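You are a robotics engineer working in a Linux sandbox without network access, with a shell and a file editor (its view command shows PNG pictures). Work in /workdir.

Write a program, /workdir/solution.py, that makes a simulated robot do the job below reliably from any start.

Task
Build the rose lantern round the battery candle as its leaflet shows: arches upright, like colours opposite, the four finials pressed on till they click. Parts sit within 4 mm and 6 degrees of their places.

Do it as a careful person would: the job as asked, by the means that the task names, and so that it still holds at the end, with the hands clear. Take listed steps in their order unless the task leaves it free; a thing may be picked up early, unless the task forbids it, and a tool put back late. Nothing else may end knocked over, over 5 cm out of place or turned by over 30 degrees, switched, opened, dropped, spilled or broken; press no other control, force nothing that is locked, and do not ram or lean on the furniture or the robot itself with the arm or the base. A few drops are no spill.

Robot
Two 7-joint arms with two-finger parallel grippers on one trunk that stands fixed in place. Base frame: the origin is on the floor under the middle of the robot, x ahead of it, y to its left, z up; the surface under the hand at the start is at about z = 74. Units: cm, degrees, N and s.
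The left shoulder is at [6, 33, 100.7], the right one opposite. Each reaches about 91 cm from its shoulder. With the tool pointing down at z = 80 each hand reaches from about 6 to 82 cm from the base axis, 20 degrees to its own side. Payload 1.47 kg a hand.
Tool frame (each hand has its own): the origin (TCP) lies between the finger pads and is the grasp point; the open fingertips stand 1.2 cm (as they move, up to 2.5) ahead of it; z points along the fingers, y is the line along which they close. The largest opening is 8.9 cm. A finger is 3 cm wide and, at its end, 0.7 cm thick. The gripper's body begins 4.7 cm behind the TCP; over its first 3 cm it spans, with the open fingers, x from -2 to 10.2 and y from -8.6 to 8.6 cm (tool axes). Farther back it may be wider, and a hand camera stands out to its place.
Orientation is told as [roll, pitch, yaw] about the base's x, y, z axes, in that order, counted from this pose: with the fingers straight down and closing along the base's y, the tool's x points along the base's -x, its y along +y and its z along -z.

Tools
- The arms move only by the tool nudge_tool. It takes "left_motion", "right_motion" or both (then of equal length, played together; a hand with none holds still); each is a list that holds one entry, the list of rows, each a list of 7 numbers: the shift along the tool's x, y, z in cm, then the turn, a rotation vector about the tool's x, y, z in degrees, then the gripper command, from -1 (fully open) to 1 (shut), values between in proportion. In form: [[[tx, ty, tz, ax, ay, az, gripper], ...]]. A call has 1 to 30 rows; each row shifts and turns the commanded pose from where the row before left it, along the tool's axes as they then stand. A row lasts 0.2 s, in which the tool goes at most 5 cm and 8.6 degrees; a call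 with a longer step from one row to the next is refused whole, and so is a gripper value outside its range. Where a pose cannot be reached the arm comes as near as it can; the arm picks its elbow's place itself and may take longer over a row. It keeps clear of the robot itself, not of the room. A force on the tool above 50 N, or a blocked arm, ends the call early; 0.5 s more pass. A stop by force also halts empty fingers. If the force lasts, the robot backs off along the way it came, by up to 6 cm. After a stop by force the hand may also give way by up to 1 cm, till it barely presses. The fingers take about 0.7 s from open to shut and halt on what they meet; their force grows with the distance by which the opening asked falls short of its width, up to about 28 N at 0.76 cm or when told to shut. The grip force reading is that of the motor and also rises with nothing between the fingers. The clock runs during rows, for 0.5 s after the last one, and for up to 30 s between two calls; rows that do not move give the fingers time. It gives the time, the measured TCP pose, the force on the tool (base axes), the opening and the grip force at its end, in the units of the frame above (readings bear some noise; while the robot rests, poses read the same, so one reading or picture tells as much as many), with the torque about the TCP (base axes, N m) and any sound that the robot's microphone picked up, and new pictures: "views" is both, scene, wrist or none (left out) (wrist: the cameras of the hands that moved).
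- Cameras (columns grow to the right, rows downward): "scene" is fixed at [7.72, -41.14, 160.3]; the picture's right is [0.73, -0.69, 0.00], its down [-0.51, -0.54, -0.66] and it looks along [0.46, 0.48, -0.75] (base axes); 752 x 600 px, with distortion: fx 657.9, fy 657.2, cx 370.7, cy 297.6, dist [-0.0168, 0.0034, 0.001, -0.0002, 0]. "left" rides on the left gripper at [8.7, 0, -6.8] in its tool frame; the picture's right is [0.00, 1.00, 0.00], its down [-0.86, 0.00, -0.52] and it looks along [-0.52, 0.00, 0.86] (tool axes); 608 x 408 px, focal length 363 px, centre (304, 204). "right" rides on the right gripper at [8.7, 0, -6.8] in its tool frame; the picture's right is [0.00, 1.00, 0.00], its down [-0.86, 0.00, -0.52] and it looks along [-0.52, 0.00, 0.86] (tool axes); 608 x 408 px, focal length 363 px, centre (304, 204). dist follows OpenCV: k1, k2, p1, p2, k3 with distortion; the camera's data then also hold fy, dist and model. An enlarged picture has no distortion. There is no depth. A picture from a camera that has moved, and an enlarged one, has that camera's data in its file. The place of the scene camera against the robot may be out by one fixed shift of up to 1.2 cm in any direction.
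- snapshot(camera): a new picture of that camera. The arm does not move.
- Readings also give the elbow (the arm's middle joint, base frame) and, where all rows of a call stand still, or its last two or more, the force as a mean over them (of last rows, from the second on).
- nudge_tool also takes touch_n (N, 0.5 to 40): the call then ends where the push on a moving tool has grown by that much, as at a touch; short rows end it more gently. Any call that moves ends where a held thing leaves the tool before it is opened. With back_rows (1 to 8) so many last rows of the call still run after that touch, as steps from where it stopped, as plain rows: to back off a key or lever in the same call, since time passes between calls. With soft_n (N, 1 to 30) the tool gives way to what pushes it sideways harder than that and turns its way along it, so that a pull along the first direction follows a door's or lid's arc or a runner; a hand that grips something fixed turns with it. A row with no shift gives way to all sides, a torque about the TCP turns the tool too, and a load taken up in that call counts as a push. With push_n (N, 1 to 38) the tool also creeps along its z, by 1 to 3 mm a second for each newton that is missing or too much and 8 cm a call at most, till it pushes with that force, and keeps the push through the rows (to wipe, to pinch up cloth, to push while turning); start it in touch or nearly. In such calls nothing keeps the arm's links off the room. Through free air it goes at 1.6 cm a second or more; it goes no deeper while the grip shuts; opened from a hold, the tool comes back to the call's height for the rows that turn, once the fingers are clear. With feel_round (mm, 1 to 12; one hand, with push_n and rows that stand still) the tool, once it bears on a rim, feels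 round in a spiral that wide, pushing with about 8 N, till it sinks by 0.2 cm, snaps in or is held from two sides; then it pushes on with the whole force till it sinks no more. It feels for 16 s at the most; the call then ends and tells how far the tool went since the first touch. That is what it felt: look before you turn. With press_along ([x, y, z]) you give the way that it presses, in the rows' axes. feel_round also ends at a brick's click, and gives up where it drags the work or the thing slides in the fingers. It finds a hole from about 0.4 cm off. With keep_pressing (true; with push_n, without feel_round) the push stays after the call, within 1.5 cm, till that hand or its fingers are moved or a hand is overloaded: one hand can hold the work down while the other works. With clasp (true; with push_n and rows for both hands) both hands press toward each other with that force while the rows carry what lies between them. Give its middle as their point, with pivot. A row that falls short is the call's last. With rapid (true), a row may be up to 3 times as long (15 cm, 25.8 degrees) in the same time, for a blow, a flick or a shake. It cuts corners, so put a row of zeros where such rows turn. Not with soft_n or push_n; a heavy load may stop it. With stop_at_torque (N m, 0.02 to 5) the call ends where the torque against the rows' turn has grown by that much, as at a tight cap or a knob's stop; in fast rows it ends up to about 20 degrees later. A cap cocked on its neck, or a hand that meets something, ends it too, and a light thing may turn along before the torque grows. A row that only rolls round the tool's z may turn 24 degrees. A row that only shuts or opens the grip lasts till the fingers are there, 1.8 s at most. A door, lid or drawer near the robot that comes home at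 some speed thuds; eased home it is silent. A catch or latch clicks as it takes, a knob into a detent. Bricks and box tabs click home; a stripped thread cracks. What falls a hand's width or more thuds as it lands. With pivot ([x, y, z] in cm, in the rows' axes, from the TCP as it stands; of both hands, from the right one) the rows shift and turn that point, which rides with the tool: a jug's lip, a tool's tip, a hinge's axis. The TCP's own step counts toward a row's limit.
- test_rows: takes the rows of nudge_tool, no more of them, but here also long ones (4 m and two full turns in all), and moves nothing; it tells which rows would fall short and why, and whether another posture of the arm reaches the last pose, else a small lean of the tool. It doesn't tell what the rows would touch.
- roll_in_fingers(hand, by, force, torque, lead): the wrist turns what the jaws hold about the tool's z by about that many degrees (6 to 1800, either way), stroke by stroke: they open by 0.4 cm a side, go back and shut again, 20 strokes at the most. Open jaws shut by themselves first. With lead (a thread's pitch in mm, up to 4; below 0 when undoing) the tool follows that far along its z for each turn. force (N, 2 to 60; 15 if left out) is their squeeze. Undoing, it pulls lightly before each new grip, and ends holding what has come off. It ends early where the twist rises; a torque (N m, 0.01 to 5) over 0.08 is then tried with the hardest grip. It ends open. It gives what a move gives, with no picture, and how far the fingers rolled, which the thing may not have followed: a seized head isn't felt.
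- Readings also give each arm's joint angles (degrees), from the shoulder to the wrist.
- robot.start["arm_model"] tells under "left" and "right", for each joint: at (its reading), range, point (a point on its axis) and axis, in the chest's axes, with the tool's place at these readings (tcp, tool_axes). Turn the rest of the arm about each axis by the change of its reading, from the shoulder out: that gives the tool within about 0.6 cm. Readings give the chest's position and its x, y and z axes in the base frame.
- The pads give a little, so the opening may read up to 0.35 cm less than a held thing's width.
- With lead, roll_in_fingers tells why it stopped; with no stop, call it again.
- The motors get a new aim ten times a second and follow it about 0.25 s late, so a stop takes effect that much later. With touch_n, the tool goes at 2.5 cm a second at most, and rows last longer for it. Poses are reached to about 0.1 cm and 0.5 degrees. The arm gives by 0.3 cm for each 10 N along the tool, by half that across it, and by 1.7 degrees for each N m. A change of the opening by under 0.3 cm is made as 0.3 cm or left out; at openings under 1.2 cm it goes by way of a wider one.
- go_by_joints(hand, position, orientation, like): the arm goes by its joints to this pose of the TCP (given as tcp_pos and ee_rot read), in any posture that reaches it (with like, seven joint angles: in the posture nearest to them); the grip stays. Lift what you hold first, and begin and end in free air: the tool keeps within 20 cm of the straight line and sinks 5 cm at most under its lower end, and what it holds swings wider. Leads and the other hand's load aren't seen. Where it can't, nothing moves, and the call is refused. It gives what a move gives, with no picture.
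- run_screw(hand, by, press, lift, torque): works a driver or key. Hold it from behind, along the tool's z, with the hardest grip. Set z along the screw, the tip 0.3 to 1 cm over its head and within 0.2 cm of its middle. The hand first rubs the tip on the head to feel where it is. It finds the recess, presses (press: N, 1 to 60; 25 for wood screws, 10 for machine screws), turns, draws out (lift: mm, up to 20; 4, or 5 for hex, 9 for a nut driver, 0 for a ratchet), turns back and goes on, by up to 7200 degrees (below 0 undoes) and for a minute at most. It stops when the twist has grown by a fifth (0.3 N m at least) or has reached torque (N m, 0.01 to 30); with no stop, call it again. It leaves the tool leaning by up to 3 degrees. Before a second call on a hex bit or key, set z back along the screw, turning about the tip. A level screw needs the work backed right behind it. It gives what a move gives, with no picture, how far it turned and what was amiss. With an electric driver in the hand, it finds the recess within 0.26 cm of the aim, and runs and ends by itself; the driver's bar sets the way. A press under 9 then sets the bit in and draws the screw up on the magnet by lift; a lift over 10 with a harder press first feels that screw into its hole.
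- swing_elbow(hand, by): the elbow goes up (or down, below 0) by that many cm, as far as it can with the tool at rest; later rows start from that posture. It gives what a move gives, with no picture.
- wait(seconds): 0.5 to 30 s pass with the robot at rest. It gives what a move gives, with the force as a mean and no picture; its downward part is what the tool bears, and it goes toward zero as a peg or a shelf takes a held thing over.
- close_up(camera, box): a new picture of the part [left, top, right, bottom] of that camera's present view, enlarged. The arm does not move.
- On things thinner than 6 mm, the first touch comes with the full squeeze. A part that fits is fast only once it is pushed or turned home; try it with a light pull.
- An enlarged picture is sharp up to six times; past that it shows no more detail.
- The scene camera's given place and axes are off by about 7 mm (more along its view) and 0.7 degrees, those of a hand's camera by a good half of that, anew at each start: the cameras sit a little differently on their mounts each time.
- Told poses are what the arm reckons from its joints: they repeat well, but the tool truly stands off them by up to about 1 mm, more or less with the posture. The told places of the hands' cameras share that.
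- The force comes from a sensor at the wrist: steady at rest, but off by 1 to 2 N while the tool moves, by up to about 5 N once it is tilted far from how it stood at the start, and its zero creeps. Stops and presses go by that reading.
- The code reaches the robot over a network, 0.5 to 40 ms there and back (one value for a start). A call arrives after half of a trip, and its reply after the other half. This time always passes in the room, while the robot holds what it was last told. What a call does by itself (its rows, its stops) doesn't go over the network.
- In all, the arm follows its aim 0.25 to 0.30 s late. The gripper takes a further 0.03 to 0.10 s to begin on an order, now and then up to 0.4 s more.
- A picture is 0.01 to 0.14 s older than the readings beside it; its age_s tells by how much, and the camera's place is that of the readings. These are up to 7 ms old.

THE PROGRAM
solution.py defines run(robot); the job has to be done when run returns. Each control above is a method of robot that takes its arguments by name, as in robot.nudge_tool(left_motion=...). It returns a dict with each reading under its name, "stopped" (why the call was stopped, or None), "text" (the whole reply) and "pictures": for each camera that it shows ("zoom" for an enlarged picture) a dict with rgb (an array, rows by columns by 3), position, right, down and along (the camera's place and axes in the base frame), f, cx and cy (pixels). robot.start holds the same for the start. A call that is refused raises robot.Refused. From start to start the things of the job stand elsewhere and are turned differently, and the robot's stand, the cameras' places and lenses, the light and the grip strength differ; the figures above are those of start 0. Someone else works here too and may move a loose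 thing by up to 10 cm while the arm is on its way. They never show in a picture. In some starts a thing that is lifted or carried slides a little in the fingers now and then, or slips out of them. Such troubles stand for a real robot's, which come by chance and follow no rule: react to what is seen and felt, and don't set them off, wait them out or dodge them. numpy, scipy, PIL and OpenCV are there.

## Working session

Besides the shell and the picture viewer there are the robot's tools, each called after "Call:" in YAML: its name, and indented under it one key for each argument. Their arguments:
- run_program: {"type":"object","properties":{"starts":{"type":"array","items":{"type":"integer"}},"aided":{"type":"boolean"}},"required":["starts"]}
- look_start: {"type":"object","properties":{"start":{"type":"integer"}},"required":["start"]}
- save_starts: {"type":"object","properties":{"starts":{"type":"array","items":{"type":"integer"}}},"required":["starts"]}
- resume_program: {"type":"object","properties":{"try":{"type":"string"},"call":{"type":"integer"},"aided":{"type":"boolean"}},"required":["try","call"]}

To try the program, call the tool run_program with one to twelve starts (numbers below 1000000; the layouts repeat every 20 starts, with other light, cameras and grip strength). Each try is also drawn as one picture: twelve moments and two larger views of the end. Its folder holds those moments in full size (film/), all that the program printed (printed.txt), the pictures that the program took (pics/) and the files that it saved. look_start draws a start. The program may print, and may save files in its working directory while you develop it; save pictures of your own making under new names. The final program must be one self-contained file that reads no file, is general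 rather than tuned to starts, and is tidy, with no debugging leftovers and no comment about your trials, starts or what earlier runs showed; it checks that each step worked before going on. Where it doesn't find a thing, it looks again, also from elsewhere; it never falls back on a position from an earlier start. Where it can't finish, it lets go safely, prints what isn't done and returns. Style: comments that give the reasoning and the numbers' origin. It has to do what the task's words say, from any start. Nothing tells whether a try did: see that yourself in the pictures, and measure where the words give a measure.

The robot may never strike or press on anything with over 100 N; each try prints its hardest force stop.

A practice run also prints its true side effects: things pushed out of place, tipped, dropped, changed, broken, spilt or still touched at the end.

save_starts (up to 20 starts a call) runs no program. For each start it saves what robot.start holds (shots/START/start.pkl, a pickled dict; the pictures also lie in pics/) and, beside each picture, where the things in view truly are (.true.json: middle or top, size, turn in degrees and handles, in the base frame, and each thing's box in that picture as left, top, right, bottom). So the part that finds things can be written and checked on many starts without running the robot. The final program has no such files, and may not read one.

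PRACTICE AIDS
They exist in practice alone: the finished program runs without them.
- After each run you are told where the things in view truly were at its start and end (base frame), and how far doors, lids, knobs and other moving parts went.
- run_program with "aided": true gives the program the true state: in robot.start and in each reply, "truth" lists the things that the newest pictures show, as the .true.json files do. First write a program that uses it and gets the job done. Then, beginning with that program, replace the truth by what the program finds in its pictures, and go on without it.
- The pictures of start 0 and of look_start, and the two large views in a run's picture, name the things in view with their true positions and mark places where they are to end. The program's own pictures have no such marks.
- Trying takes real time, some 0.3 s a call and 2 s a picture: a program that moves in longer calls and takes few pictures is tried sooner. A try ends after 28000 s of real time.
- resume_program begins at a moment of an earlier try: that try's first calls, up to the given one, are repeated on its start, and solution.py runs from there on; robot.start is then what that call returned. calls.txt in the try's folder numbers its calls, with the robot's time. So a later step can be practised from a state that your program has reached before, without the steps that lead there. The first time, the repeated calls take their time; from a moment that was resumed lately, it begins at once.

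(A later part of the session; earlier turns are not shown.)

```bash
cd /workdir && wc -l src/*.py dev/*.py && cat src/a_base.py src/b_hand.py
```

```text
  219 src/a_base.py
  166 src/b_hand.py
  150 src/c_shapes.py
  364 src/d_vision.py
   73 src/e_grips.py
  177 src/f_cell.py
  214 src/g_job.py
   20 src/t_survey.py
   15 dev/data.py
   86 dev/hook.py
   95 dev/kin.py
   51 dev/lib0.py
   15 dev/m1.py
   25 dev/m2.py
   32 dev/m3.py
   10 dev/mk.py
   14 dev/mont.py
   47 dev/mot.py
   29 dev/off.py
    7 dev/showlog.py
   90 dev/vis0.py
 1899 total
"""Builds the rose lantern: candle, posts, red panels, green panels, crown, finials (the leaflet's order).

Every part is found by its colour, measured by fitting its edges in the hand cameras' pictures, lined up with
its place while both are in one picture, set in by touch, and checked. Units: cm, degrees, N.
"""
import heapq
import itertools

import cv2
import numpy as np
from scipy import ndimage
from scipy.spatial.transform import Rotation

X, Y, Z = np.eye(3)

# The robot, from its description.
TABLE = 74.0
FULL_OPEN = 8.89
CAMERA_AT = np.array([8.7, 0.0, -6.8])
CAMERA_AXES = np.array([[0, 1, 0], [-0.855, 0, -0.518], [-0.518, 0, 0.855]]).T    # right, down, along
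FOCAL, HALF_PICTURE = 362.6, np.array([304.0, 204.0])

# The kit, measured in enlarged pictures.
PLINTH_HIGH, SOCKET_DEEP, RECESS_DEEP = 2.4, 1.4, 0.4
CORNERS = np.array([[4.5, 4.5, 0], [-4.5, 4.5, 0], [-4.5, -4.5, 0], [4.5, -4.5, 0]])
POST_WIDE, POST_FOOT, POST_SHOULDER, POST_LONG = 1.6, 1.5, 11.5, 13.4
PANEL_WIDE, PANEL_HIGH, PANEL_THICK = 8.0, 9.9, 0.2
CROWN_THICK, CROWN_BAR = 0.8, 2.8
CANDLE_WIDE, CANDLE_BODY = 3.8, 1.9
FINIAL_WIDE, FINIAL_LONG = 1.7, 2.5
RACK_FLOOR, TRAY_FLOOR, RAIL_TOP = 0.6, 0.4, 1.2    # over the table


class Trouble(Exception):
    """A step didn't work out; the caller looks again and repeats it."""


class Dropped(Trouble):
    """The part has left the fingers."""


# ---------------------------------------------------------------- geometry

def unit(v):
    return v / np.maximum(np.linalg.norm(v, axis=-1, keepdims=True), 1e-9)


def turn(axis, degrees):
    return Rotation.from_rotvec(np.radians(degrees) * np.asarray(axis, float)).as_matrix()


def from_rotvec(radians):
    return Rotation.from_rotvec(radians).as_matrix()


def to_rotvec(R):
    return Rotation.from_matrix(R).as_rotvec()


def angle_of(R):
    return np.degrees(np.linalg.norm(to_rotvec(R), axis=-1))


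def heading(v):
    return np.degrees(np.arctan2(v[..., 1], v[..., 0]))


def wrap(degrees, period=360.0):
    return (degrees + period / 2) % period - period / 2


def flat_distance(a, b):
    return np.linalg.norm((np.asarray(a) - b)[..., :2], axis=-1)


class Pose:
    """A place p and axes R (as columns)."""

    def __init__(self, p, R=np.eye(3)):
        self.p, self.R = np.array(p, float), R

    def __matmul__(self, other):
        return Pose(self.at(other.p), self.R @ other.R)

    def at(self, points):
        return np.asarray(points, float) @ self.R.T + self.p

    def inverse(self):
        return Pose(-self.p @ self.R, self.R.T)

    def moved(self, shift):
        return Pose(self.p + shift, self.R)

    def at_height(self, z):
        return Pose([self.p[0], self.p[1], z], self.R)

    @property
    def yaw(self):
        return heading(self.R[:, 1]) - 90


DOWN = np.diag([-1.0, 1.0, -1.0])    # the tool's axes at roll = pitch = yaw = 0


def tool_axes(yaw, tilt=0.0):
    """Fingers down; a positive tilt raises the camera's side. At yaw 180 the camera is on the far side."""
    return turn(Z, yaw) @ turn(Y, tilt) @ DOWN


def upright(p, yaw=0.0):
    return Pose(p, turn(Z, yaw))


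def finger_tip(opening):
    """How far the tips stand ahead of the TCP: they swing on 4.2 cm links, from 1.2 (open) to 2.5."""
    return np.sqrt(4.2 ** 2 - (opening / 2 - 1.39) ** 2) - 1.67


def hand_balls(opening):
    """The hand as balls (x, y, z, radius) in the tool frame, measured from the other hand's camera."""
    tip, half = finger_tip(opening), opening / 2
    balls = [(0, 0, -6.9, 2.2), (0, 0, -14, 3.9), (0, 0, -17, 4.2), (0, 0, -21, 4.5), (0, 0, -25, 4.5),
             (9.4, 0, -8, 1.9), (7, 0, -10, 0.8), (5, 0, -11.3, 0.8)]
    for s in (-1, 1):
        balls += [(x, s * (half + 0.35), tip - back, 0.35)
                  for x in (-1.2, -0.4, 0.4, 1.2) for back in (0.4, 1.4, 2.5, 3.6)]
        balls += [(0, s * (half + 0.7), tip - back, 0.65) for back in (1.5, 2.5, 3.5)]
        balls += [(x, s * (half + 0.7), tip - 4.7, 1.0) for x in (-0.5, 0.5)]
        balls += [(0, s * (half + 2.2), tip - 6, 0.9), (0, s * (0.9 * half + 3.9), tip - 6.9, 0.9),
                  (0, s * 2.7, -6.9, 2.2), (0, s * 2, -10, 2.9),
                  (-4.7, s * 0.8, -9.4, 1.2), (-4.7, s * 0.8, -11.4, 1.2)]
    return np.array(balls)


def hand_boxes(opening, with_camera):
    """The hand as boxes (pose, half sizes) in the tool frame, for what it hides."""
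    tip, half = finger_tip(opening), opening / 2
    boxes = [((0, 0, -17.4), (4.3, 5, 12.6))] + [((8.5, 0, -9), (3, 2.5, 3))] * with_camera
    for s in (-1, 1):
        boxes += [((0, s * (half + 0.47), tip - 2.55), (1.68, 0.47, 2.65)),
                  ((0, s * (half + 0.9), tip - 3.6), (1.0, 0.7, 2.6)),
                  ((0, s * (half + 2.4), tip - 6.4), (1.5, 2.8, 1.9))]
    return [(Pose(middle), np.array(size)) for middle, size in boxes]


def clearance(balls, boxes):
    """Least gap between balls [..., n, 4] and boxes (pose, half sizes), for each leading index."""
    gap = np.full(balls.shape[:-1], 50.0)
    for pose, half in boxes:
        out = np.abs((balls[..., :3] - pose.p) @ pose.R) - half
        gap = np.minimum(gap, np.linalg.norm(np.maximum(out, 0), axis=-1) + np.minimum(out.max(-1), 0))
    return (gap - balls[..., 3]).min(-1)


def carried(balls, poses):
    """Balls of the tool frame at each of these tool poses."""
    p, R = np.array([t.p for t in poses]), np.array([t.R for t in poses])
    centres = balls[:, :3] @ R.transpose(0, 2, 1) + p[:, None]
    return np.concatenate([centres, np.broadcast_to(balls[:, 3:], centres.shape[:2] + (1,))], -1)


class Linkage:
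    """One arm's kinematics, for many postures at once (angles in radians)."""

    def __init__(self, start, side):
        model, chest = start["arm_model"][side], Pose(start["chest position"], np.array(start["chest axes"]).T)
        self.rest, self.limits = np.radians(model["at"]), np.radians(model["range"])
        self.points, self.axes = chest.at(model["point"]), unit(np.array(model["axis"]) @ chest.R.T)
        self.tool = chest @ Pose(model["tcp"], np.array(model["tool_axes"]).T)
        self.shoulder = self.points[0]
        self.sense = np.sign(self.axes[0, 2])    # the left arm's upright joints count the other way round

    def forward(self, q):
        R, shift, points, axes = np.tile(np.eye(3), (len(q), 1, 1)), np.zeros((len(q), 3)), [], []
        for point, axis, change in zip(self.points, self.axes, (q - self.rest).T[..., None, None]):
            points.append(R @ point + shift)
            axes.append(R @ axis)
            K = np.cross(np.eye(3), axis)
            R = R @ (np.eye(3) + np.sin(change) * K + (1 - np.cos(change)) * (K @ K))
            shift = points[-1] - R @ point
        return R @ self.tool.p + shift, R @ self.tool.R, np.stack(points, 1), np.stack(axes, 1)

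    def solve(self, poses):
        """Elbow-up postures for these tool poses, and how much each strains the arm (inf: out of reach)."""
        p, R = np.array([t.p for t in poses]), np.array([t.R for t in poses])
        bearing = heading(p - 15 * R[:, :, 2] - self.shoulder)
        q = np.tile([0.0, 15, 0, 95, 0, 70, 0], (len(p), 1))
        q[:, 0] = self.sense * bearing
        q[:, 6] = -self.sense * wrap(heading(R[:, :, 1]) + 90 - bearing)
        q = np.radians(q)
        for step in range(24):    # damped least squares; the spare freedom keeps elbow and forearm untwisted
            at, axes_now, points, axes = self.forward(q)
            miss = np.hstack([(p - at) / 30, to_rotvec(R @ axes_now.transpose(0, 2, 1))])
            Jt = np.concatenate([np.cross(axes, at[:, None] - points) / 30, axes], 2)
            wish = -q * [0, 0, 0.3, 0, 0.15, 0, 0] * (step < 18)
            rest = miss[..., None] - Jt.transpose(0, 2, 1) @ wish[..., None]
            change = wish + (Jt @ np.linalg.solve(Jt.transpose(0, 2, 1) @ Jt + 1e-3 * np.eye(6), rest))[..., 0]
            change *= 0.4 / np.maximum(np.abs(change).max(1, keepdims=True), 0.4)
            q = np.clip(q + change, self.limits[:, 0] + 0.08, self.limits[:, 1] - 0.08)
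        a = np.degrees(q)
        # A stretched or folded elbow, a straight or far twisted wrist: there the arm follows rows badly.
        strain = (np.maximum(55 - a[:, 3], 0) / 20) ** 2 + (np.maximum(a[:, 3] - 145, 0) / 10) ** 2 \
            + (np.maximum(22 - a[:, 5], 0) / 15) ** 2 + (np.maximum(np.abs(a[:, 6]) - 135, 0) / 20) ** 2 \
            + (np.maximum(np.abs(a[:, 2]) - 20, 0) / 30) ** 2
        return q, np.where((np.linalg.norm(miss, axis=1) < 0.004) & (a[:, 3] > 28), strain, np.inf)

    def balls(self, q):
        """Upper arm and forearm as balls of the links' radius."""
        points = self.forward(q)[2]
        chain = [points[:, a] + (points[:, b] - points[:, a]) * u
                 for a, b, n in ((1, 3, 4), (3, 4, 6), (4, 6, 2)) for u in np.arange(1, n + 1) / n]
        return np.concatenate([np.stack(chain, 1), np.full((len(q), len(chain), 1), 5.5)], -1)


def between(a, b, step):
    """Poses on the straight way from a (left out) to b, at most step cm and 6 degrees apart."""
    swing = to_rotvec(a.R.T @ b.R)
    n = int(max(np.linalg.norm(b.p - a.p) / step, np.degrees(np.linalg.norm(swing)) / 6)) + 1
    return [Pose(a.p + (b.p - a.p) * u, a.R @ from_rotvec(swing * u)) for u in np.arange(1, n + 1) / n]


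# ---------------------------------------------------------------- the hands

class Hand:
    """One arm with its gripper and camera."""

    def __init__(self, cell, side):
        self.cell, self.robot, self.side = cell, cell.robot, side
        self.sign = 1 if side == "left" else -1
        self.arm = Linkage(self.robot.start, side)
        self.aim = self.pose            # rows count from the commanded pose, which no reading tells
        self.asked = FULL_OPEN
        self.mount = np.zeros(6)        # how the camera sits off its told place and axes
        self.balance = np.ones(3)       # gains that undo the camera's colour cast
        self.load, self.hold, self.held = None, None, None    # the held part, its pose in the tool frame, its grip

    def reading(self, name):
        return np.array(self.cell.reply[f"{self.side}_{name}"], float)

    @property
    def pose(self):
        return Pose(self.reading("tcp_pos"),
                    Rotation.from_euler("xyz", self.reading("ee_rot"), degrees=True).as_matrix() @ DOWN)

    @property
    def opening(self):
        return float(self.reading("gripper_width"))

    @property
    def joints(self):
        return np.radians(self.reading("joint angles"))

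    @property
    def other(self):
        return next(hand for hand in self.cell.hands if hand is not self)

    def rows(self, poses):
        steps = [a.inverse() @ b for a, b in zip([self.aim] + poses, poses)]
        grip = float(np.clip(1 - 2 * self.asked / FULL_OPEN, -1, 1))
        return {f"{self.side}_motion": [[[*map(float, s.p), *map(float, np.degrees(to_rotvec(s.R))), grip]
                                         for s in steps]]}

    def follow(self, poses, **options):
        """Runs through the poses; true if a touch ended it."""
        for i in range(0, len(poses), 30):
            part = poses[i:i + 30]
            reply = self.cell.note(self.robot.nudge_tool(**self.rows(part), **options))
            if self.arrive(reply, part[-1], "touch_n" in options):
                return True
        return False

    def arrive(self, reply, goal, may_touch=False):
        """Takes stock after a move: is the part still there, and did the hand get where it should?"""
        now, stopped = self.pose, reply["stopped"]
        short = np.linalg.norm(now.p - goal.p) > 0.7 or angle_of(now.R.T @ goal.R) > 2.5
        # Poses are met to about 0.3 mm; leaning the belief toward the reading wears off any fixed offset.
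        self.aim = now if stopped or short else \
            Pose(goal.p + 0.4 * (now.p - goal.p), goal.R @ from_rotvec(0.4 * to_rotvec(goal.R.T @ now.R)))
        if self.load and (self.opening < 0.4 * self.held.width or "left the" in (stopped or "")):
            part, self.load = self.load, None
            raise Dropped(f"the {part.name} slipped out of the fingers")
        if (stopped and not may_touch) or (short and not stopped):
            raise Trouble(f"the {self.side} hand didn't get there ({stopped or 'out of reach'})")
        return bool(stopped)

    def go(self, goal, step=2.0, **options):
        return self.follow(between(self.aim, goal, step), **options)

    def shift(self, by, step=2.0, **options):
        return self.go(self.aim.moved(by), step, **options)

    def grip(self, opening):
        if abs(opening - self.asked) > 0.05:
            self.asked = opening
            self.cell.note(self.robot.nudge_tool(**self.rows([self.aim])))

    def balls(self, opening=None):
        """The hand and what it holds."""
        balls = hand_balls(self.opening if opening is None else opening)
        return np.vstack([balls, self.load.shape.balls_at(self.hold)]) if self.load else balls

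    def whole_arm(self):
        return np.vstack([self.arm.balls(self.joints[None])[0], carried(self.balls(), [self.pose])[0]])

    def gap_to_other(self, poses, q):
        mine = np.concatenate([self.arm.balls(q), carried(self.balls()[::2], poses)], 1)
        theirs = self.other.whole_arm()[::2]
        gaps = np.linalg.norm(mine[:, :, None, :3] - theirs[:, :3], axis=-1) - mine[:, :, None, 3] - theirs[:, 3]
        return gaps.min((1, 2))

    def is_free(self, a, b, boxes, margin):
        """Whether the arm can turn its joints evenly from one (pose, posture) to the other."""
        u = np.linspace(0, 1, int(np.abs(b[1] - a[1]) @ [70, 70, 50, 50, 30, 30, 10] / 1.2) + 3)[:, None]
        q = a[1] + u * (b[1] - a[1])
        p, R = self.arm.forward(q)[:2]
        p = p + (1 - u) * (a[0].p - p[0]) + u * (b[0].p - p[-1])    # the model is out by some mm
        way = unit(b[0].p - a[0].p)
        aside = np.linalg.norm(np.cross(p - p[0], way), axis=1) if way.any() else np.linalg.norm(p - p[0], axis=1)
        if aside.max() > 14 or p[:, 2].min() < min(p[0, 2], p[-1, 2]) - 3.5:    # the robot refuses 20 and 5
            return False
        poses = [Pose(*pose) for pose in zip(p, R)]
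        return clearance(carried(self.balls(), poses), boxes).min() > margin \
            and clearance(self.arm.balls(q[::3]), boxes).min() > 1 and self.gap_to_other(poses[::3], q[::3]).min() > 2

    def route(self, goal, margin):
        """The plainest free chain of (pose, posture) to the goal: straight there, or by way of higher, nearer poses."""
        boxes, now = self.cell.obstacles(), self.aim
        margin = min(margin, clearance(carried(self.balls(), [now, goal]), boxes).min() - 0.15)

        def ways_out(pose):
            inward = unit(np.r_[(self.arm.shoulder - pose.p)[:2], 0])
            return [pose.moved(up * Z + near * inward) for up, near in
                    ((4, 0), (8, 0), (13, 0), (19, 0), (26, 0), (5, 8), (12, 8), (20, 10), (14, 18), (24, 18))
                    if pose.p[2] + up < 114]

        middle = [Pose([x, 18 * self.sign, 107], tool_axes(180, 10)) for x in (40, 50)]
        poses = [now, goal, *ways_out(goal), *ways_out(now), *middle]
        q, strain = self.arm.solve(poses)
        q[0], strain[0] = self.joints, 0
        stops = list(zip(poses, q))
        # Dijkstra's search; a leg is only checked when its turn comes.
        queue, done = [(0.0, [0])], set()
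        while queue and np.isfinite(strain[1]):
            cost, chain = heapq.heappop(queue)
            i = chain[-1]
            if i in done or (i and not self.is_free(stops[chain[-2]], stops[i], boxes, margin)):
                continue
            if i == 1:
                return [stops[k] for k in chain[1:]]
            done.add(i)
            for k in set(np.flatnonzero(np.isfinite(strain))) - done:
                heapq.heappush(queue, (cost + 0.5 + np.linalg.norm(q[k] - q[i]), chain + [k]))
        raise Trouble(f"the {self.side} hand has no free way")

    def travel(self, goal, margin=2.0):
        """Goes through free air by its joints, so that the arm ends in the posture that was planned."""
        for pose, q in self.route(goal, margin):
            try:
                reply = self.cell.note(self.robot.go_by_joints(
                    hand=self.side, position=pose.p.tolist(), like=np.degrees(q).tolist(),
                    orientation=Rotation.from_matrix(pose.R @ DOWN).as_euler("xyz", degrees=True).tolist()))
            except self.robot.Refused as refusal:
                raise Trouble(f"the {self.side} arm refuses its way: {refusal}") from refusal
            self.arrive(reply, pose)

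    def rest(self):
        """Out of the other arm's way, on its own side."""
        goal = Pose([33, 42 * self.sign, 104], tool_axes(180 + 20 * self.sign))
        if np.linalg.norm(self.aim.p - goal.p) > 1:
            self.travel(goal)

    def look(self, points=None, most=5.0):
        """A picture, enlarged round these points as far as they all fit in."""
        tool = self.pose
        if points is None:
            return View(self.robot.snapshot(camera=self.side)["pictures"][self.side], self, self.cell.hands)
        seen = (tool @ Pose(CAMERA_AT, CAMERA_AXES)).inverse().at(points)
        uv = np.clip(FOCAL * seen[:, :2] / np.maximum(seen[:, 2:], 1), -HALF_PICTURE, HALF_PICTURE)
        share = np.clip(((np.ptp(uv, axis=0) / 2 + 14) / HALF_PICTURE).max(), 1 / most, 1)    # 14 px: mount's error
        if share > 0.92:
            return self.look()
        middle = HALF_PICTURE + np.clip((uv.min(0) + uv.max(0)) / 2, (share - 1) * HALF_PICTURE,
                                        (1 - share) * HALF_PICTURE)
        box = np.r_[middle - share * HALF_PICTURE, middle + share * HALF_PICTURE].round().astype(int).tolist()
        return View(self.robot.close_up(camera=self.side, box=box)["pictures"]["zoom"], self, self.cell.hands)
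```

```bash
cd /workdir && cat src/c_shapes.py src/e_grips.py
```

```text
# ---------------------------------------------------------------- the parts

class Shape:
    """A kind of part: the edges and turned profiles that show in pictures, and the boxes that it fills."""

    def __init__(self, colour, grip, turns):
        self.colour, self.grip = colour, grip       # grip: its width between the fingers
        self.turns = np.arange(0, 360, turns)       # turns about its z that leave it alike
        self.lines, self.brims, self.lathes, self.boxes, self.solid = np.zeros((0, 6)), [], [], [], []

    def line(self, a, b, step=0.4, faces=None):
        """With the normals of its two faces, a line counts only where it is part of the outline."""
        way = np.subtract(b, a, dtype=float)
        length = np.linalg.norm(way)
        u = np.linspace(0.1, length - 0.1, max(2, int(length / step) + 1))[:, None]    # corners are left out
        line = np.hstack([a + u * unit(way), 0 * u + unit(way)])
        if faces:
            self.brims.append((line, faces))
        else:
            self.lines = np.vstack([self.lines, line])

    def square(self, middle, half, step=0.4):
        corners = middle + CORNERS * half / 4.5
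        for a, b in zip(corners, np.roll(corners, 1, 0)):
            self.line(a, b, step)

    def ring(self, middle, radius, count):
        a = np.arange(count) * 2 * np.pi / count
        out = np.c_[np.cos(a), np.sin(a), 0 * a]
        self.lines = np.vstack([self.lines, np.hstack([middle + radius * out, np.cross(Z, out)])])

    def box(self, low, high, solid=True):
        """Only solid boxes hide things; the others merely bound something round."""
        self.boxes.append((Pose(np.add(low, high) / 2), np.subtract(high, low) / 2))
        if solid:
            self.solid.append(self.boxes[-1])

    def edges(self, eye):
        """Points and directions [n, 6] of the edges and outlines as seen from there (own frame)."""
        found = [self.lines] + [line for line, (n, m) in self.brims
                                if ((eye - line[0, :3]) @ n > 0) != ((eye - line[0, :3]) @ m > 0)]
        a = np.arange(28) * 2 * np.pi / 28
        round_ = np.c_[np.cos(a), np.sin(a), 0 * a]
        for profile in self.lathes:    # (radius, height) from the bottom up
            normals = unit(np.diff(profile, axis=0)[:, ::-1] * [1, -1])
            for p, q, n in zip(profile, profile[1:], normals):
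                # A cone's outline lies where its normal is square to the line of sight.
                sight = eye - p[1] * Z
                c = (n[0] * p[0] - n[1] * sight[2]) / (n[0] * np.hypot(*sight[:2]) + 1e-9)
                count = int(np.linalg.norm(q - p) / 0.14)
                for side in (-1, 1) if abs(c) < 1 and count else ():
                    out = turn(Z, heading(sight) + side * np.degrees(np.arccos(c)))[:, 0]
                    r, z = (p + (q - p) * (np.arange(count)[:, None] + 0.5) / count).T
                    way = unit((q - p)[0] * out + (q - p)[1] * Z)
                    found.append(np.hstack([np.outer(r, out) + np.outer(z, Z), np.tile(way, (count, 1))]))
            for p, n, m in zip(profile[1:], normals, normals[1:]):
                # A convex rim is an outline where one of its faces turns away; a sharp one shows anyway.
                points = p[0] * round_ + p[1] * Z
                facing = [((k[0] * round_ + k[1] * Z) * (eye - points)).sum(1) > 0 for k in (n, m)]
                shown = facing[0] | facing[1] if n @ m < 0.3 else facing[0] ^ facing[1]
                if n[0] * m[1] > n[1] * m[0]:
                    found.append(np.hstack([points, np.cross(Z, round_)])[shown])
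        return np.vstack(found)

    def corners(self):
        signs = np.array(list(itertools.product((-1, 1), repeat=3)))
        return np.vstack([pose.at(signs * half) for pose, half in self.boxes])

    def balls_at(self, pose):
        balls = []
        for box, half in self.boxes:
            radius = min(half.min(), 0.9)
            spans = [np.linspace(radius - h, h - radius, int(np.ceil((h - radius) / 0.6)) + 1) for h in half]
            balls += [[*(pose @ box).at(p), radius] for p in itertools.product(*spans)]
        return np.array(balls)


def make_shapes():
    """Origins lie in the middle of the underside (the plinth's in its top), z up, y along the grip."""
    plinth = Shape("dark", 13, 90)
    plinth.box([-6.5, -6.5, -PLINTH_HIGH], [6.5, 6.5, 0])
    plinth.square(0 * Z, 6.5)
    plinth.square(-PLINTH_HIGH * Z, 6.5, 0.8)
    plinth.ring(0 * Z, 2.01, 24)

    crown = Shape("dark", CROWN_BAR, 90)
    for z in (0, CROWN_THICK):
        crown.square(z * Z, 6, 0.4 if z else 0.8)
        crown.square(z * Z, 6 - CROWN_BAR, 0.4 if z else 0.8)
    for s in (-1, 1):
        middle = s * (6 - CROWN_BAR / 2)
        crown.box([middle - CROWN_BAR / 2, -6, 0], [middle + CROWN_BAR / 2, 6, CROWN_THICK])
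        crown.box([-6, middle - CROWN_BAR / 2, 0], [6, middle + CROWN_BAR / 2, CROWN_THICK])
    for corner in CORNERS:
        plinth.square(corner, 0.835, 0.3)
        crown.ring(corner + CROWN_THICK * Z, 0.38, 12)

    post, h = Shape("wood", POST_WIDE, 90), POST_WIDE / 2
    post.box([-h, -h, 0], [h, h, POST_SHOULDER])
    post.box([-0.32, -0.32, POST_SHOULDER], [0.32, 0.32, POST_LONG], solid=False)
    post.square(0.08 * Z, h, 0.15)
    post.lathes.append(np.array([(0.32, POST_SHOULDER), (0.32, POST_LONG - 0.4), (0.11, POST_LONG), (0, POST_LONG)]))
    for R in (turn(Z, a) for a in post.turns):
        post.line(R @ [h, h, 0.1], R @ [h, h, POST_SHOULDER], 0.5)
        for s in (-1, 1):    # the groove's lips, and the shoulder beside them
            post.line(R @ [h, s * 0.18, POST_FOOT], R @ [h, s * 0.18, POST_SHOULDER], 1.0)
            post.line(R @ [h, s * 0.18, POST_SHOULDER], R @ [h, s * h, POST_SHOULDER], 0.2)

    panels, w, t = [Shape("red", PANEL_THICK, 180), Shape("green", PANEL_THICK, 180)], PANEL_WIDE / 2, PANEL_THICK / 2
    for panel in panels:
        panel.box([-w, -t, 0], [w, t, PANEL_HIGH])
        corners = np.array([[-w, 0, 0], [w, 0, 0], [w, 0, PANEL_HIGH], [-w, 0, PANEL_HIGH]])
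        for (a, b), face in itertools.product(zip(corners, np.roll(corners, 1, 0)), (Y, -Y)):
            panel.line(a + t * face, b + t * face, 0.3, (face, np.cross(unit(b - a), Y)))

    candle, r = Shape("pale", CANDLE_WIDE, 30), CANDLE_WIDE / 2
    candle.box([-r, -r, 0], [r, r, 2 * CANDLE_BODY], solid=False)
    candle.solid.append((Pose(CANDLE_BODY / 2 * Z), np.array([0.85 * r, 0.85 * r, CANDLE_BODY / 2])))
    candle.lathes.append(np.array([(0, 0), (r, 0), (r, CANDLE_BODY), (0, CANDLE_BODY)]))

    finial, r = Shape("gold", FINIAL_WIDE, 30), FINIAL_WIDE / 2
    finial.box([-r, -r, 0], [r, r, FINIAL_LONG], solid=False)
    finial.solid.append((Pose(Z), np.array([0.5, 0.5, 1.0])))
    finial.lathes.append(np.array([(0, 0), (0.75, 0), (r, 0.1), (r, 1.1), (0.7, 1.4), (r, 1.8), (0.6, 2.3),
                                   (0, FINIAL_LONG)]))
    return plinth, candle, post, *panels, crown, finial


PLINTH, CANDLE, POST, RED, GREEN, CROWN, FINIAL = make_shapes()
NAMES = {PLINTH: "plinth", CANDLE: "candle", POST: "post", RED: "red panel", GREEN: "green panel", CROWN: "crown",
         FINIAL: "finial"}


class Part:
    """One part and where it is believed to be."""

    def __init__(self, shape, pose):
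        self.shape, self.pose, self.name = shape, pose, NAMES[shape]

    def boxes(self, solid=False):
        return [(self.pose @ box, half) for box, half in (self.shape.solid if solid else self.shape.boxes)]

    def corners(self):
        return self.pose.at(self.shape.corners())

    @property
    def middle(self):
        return self.corners().mean(0)


# ---------------------------------------------------------------- grips

class Grip:
    """A way to hold a part: the tool's pose in the part's frame, the width held, and how unwelcome it is."""

    def __init__(self, pose, width, cost):
        self.pose, self.width, self.cost = pose, width, cost
        self.opening = width + 1.6    # 8 mm to spare on either side
        self.balls = hand_balls(self.opening)
        self.balls[:, 3] += 0.6 * (self.balls[:, 2] < -3.5)    # only the fingers may come really close to things


def high_grip(at, tilt, width):
    """The middle of the pads, 0.8 cm ahead of the TCP, on a point. Tilting buys reach and costs view."""
    R = tool_axes(0, tilt)
    return Grip(Pose(at - 0.8 * R[:, 2], R), width, (tilt / 32) ** 2)


def low_grip(at, tilt, width, yaw=0, frame=Pose(0 * Z)):
    """The pads' lowest edge or corner on a point. A pad is 3.2 cm wide, its corners are rounded by 0.45."""
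    R = tool_axes(yaw, tilt)
    corner = np.array([-1.15 if tilt >= 0 else 1.15, 0, finger_tip(width + 1.6) - 0.45])
    aside = turn(Z, yaw) @ X * -corner[0] * max(1 - abs(tilt) / 50, 0)    # a pad that lies flat is centred
    return Grip(frame @ Pose(at + 0.45 * Z + aside - R @ corner, R), width, (tilt / 32) ** 2)


def make_grips():
    standing = {
        CANDLE: [low_grip(0.7 * Z, tilt, CANDLE_WIDE) for tilt in (0, 20, 35)],    # above the recess's rim
        POST: [high_grip((POST_SHOULDER - 1.5) * Z, tilt, POST_WIDE) for tilt in (0, 15, 27, 36)],
        # A tilted hand holds a panel toward its camera's side, to stay off the post behind it.
        RED: [high_grip(np.array([-tilt / 45, 0, PANEL_HIGH - 0.7]), tilt, PANEL_THICK) for tilt in (0, 18, 33, 46)],
        CROWN: [low_grip(np.array([0, s * (6 - CROWN_BAR / 2), 0.05]), tilt, CROWN_BAR)
                for tilt in (0, 15, 30) for s in (-1, 1)],
        FINIAL: [low_grip(0.55 * Z, tilt, FINIAL_WIDE) for tilt in (0, 16, 30)]}
    standing[GREEN] = standing[RED]
    ground = lying(FINIAL, Pose(0 * Z)).inverse()
    # To carry a lying finial: by its sides or, where only that is in reach, by its ends.
    carrying = {FINIAL: [low_grip(0.25 * Z, tilt, FINIAL_LONG if yaw % 180 else FINIAL_WIDE, yaw, ground)
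                         for yaw in (0, 90, 180, 270) for tilt in (0, 22, 42)]}
    for grip in carrying[FINIAL]:
        grip.cost += 2.0 * (grip.width == FINIAL_LONG)
    # To stand it up: the tool swings from 60 degrees on one side to 30 on the other, as far as the table lets it.
    raising = {FINIAL: [low_grip(np.array([0.25, 0, 0.15]), 60, FINIAL_WIDE, 0, ground)]}
    return standing, carrying, raising


STANDING_GRIPS, CARRYING_GRIPS, RAISING_GRIPS = make_grips()


def stands(pose):
    return pose.R[2, 2] > 0.8


def alike(shape, pose):
    """The poses in which the part looks the same."""
    return [pose @ upright(0 * Z, a) for a in shape.turns] if stands(pose) else [pose]


def backed_off(tool, by):
    return tool @ Pose(-by * Z)


def effort(hand, tools, balls, rise, boxes):
    """What it costs to work at each tool pose, come to it from behind and lift from it (inf: can't be done)."""
    lifted = [tool.moved(rise * Z) for tool in tools]
    poses = tools + [backed_off(tool, 4.5) for tool in tools] + lifted
    q, strain = hand.arm.solve(poses)
    gap = np.minimum(clearance(carried(balls, poses), boxes), clearance(hand.arm.balls(q), boxes) - 1)
    cost = strain + np.where(gap > 0.1, 0.3 / np.maximum(gap, 0.1), np.inf) + (q[:, 6] / 2.5) ** 2
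    return cost.reshape(3, -1).max(0)
```

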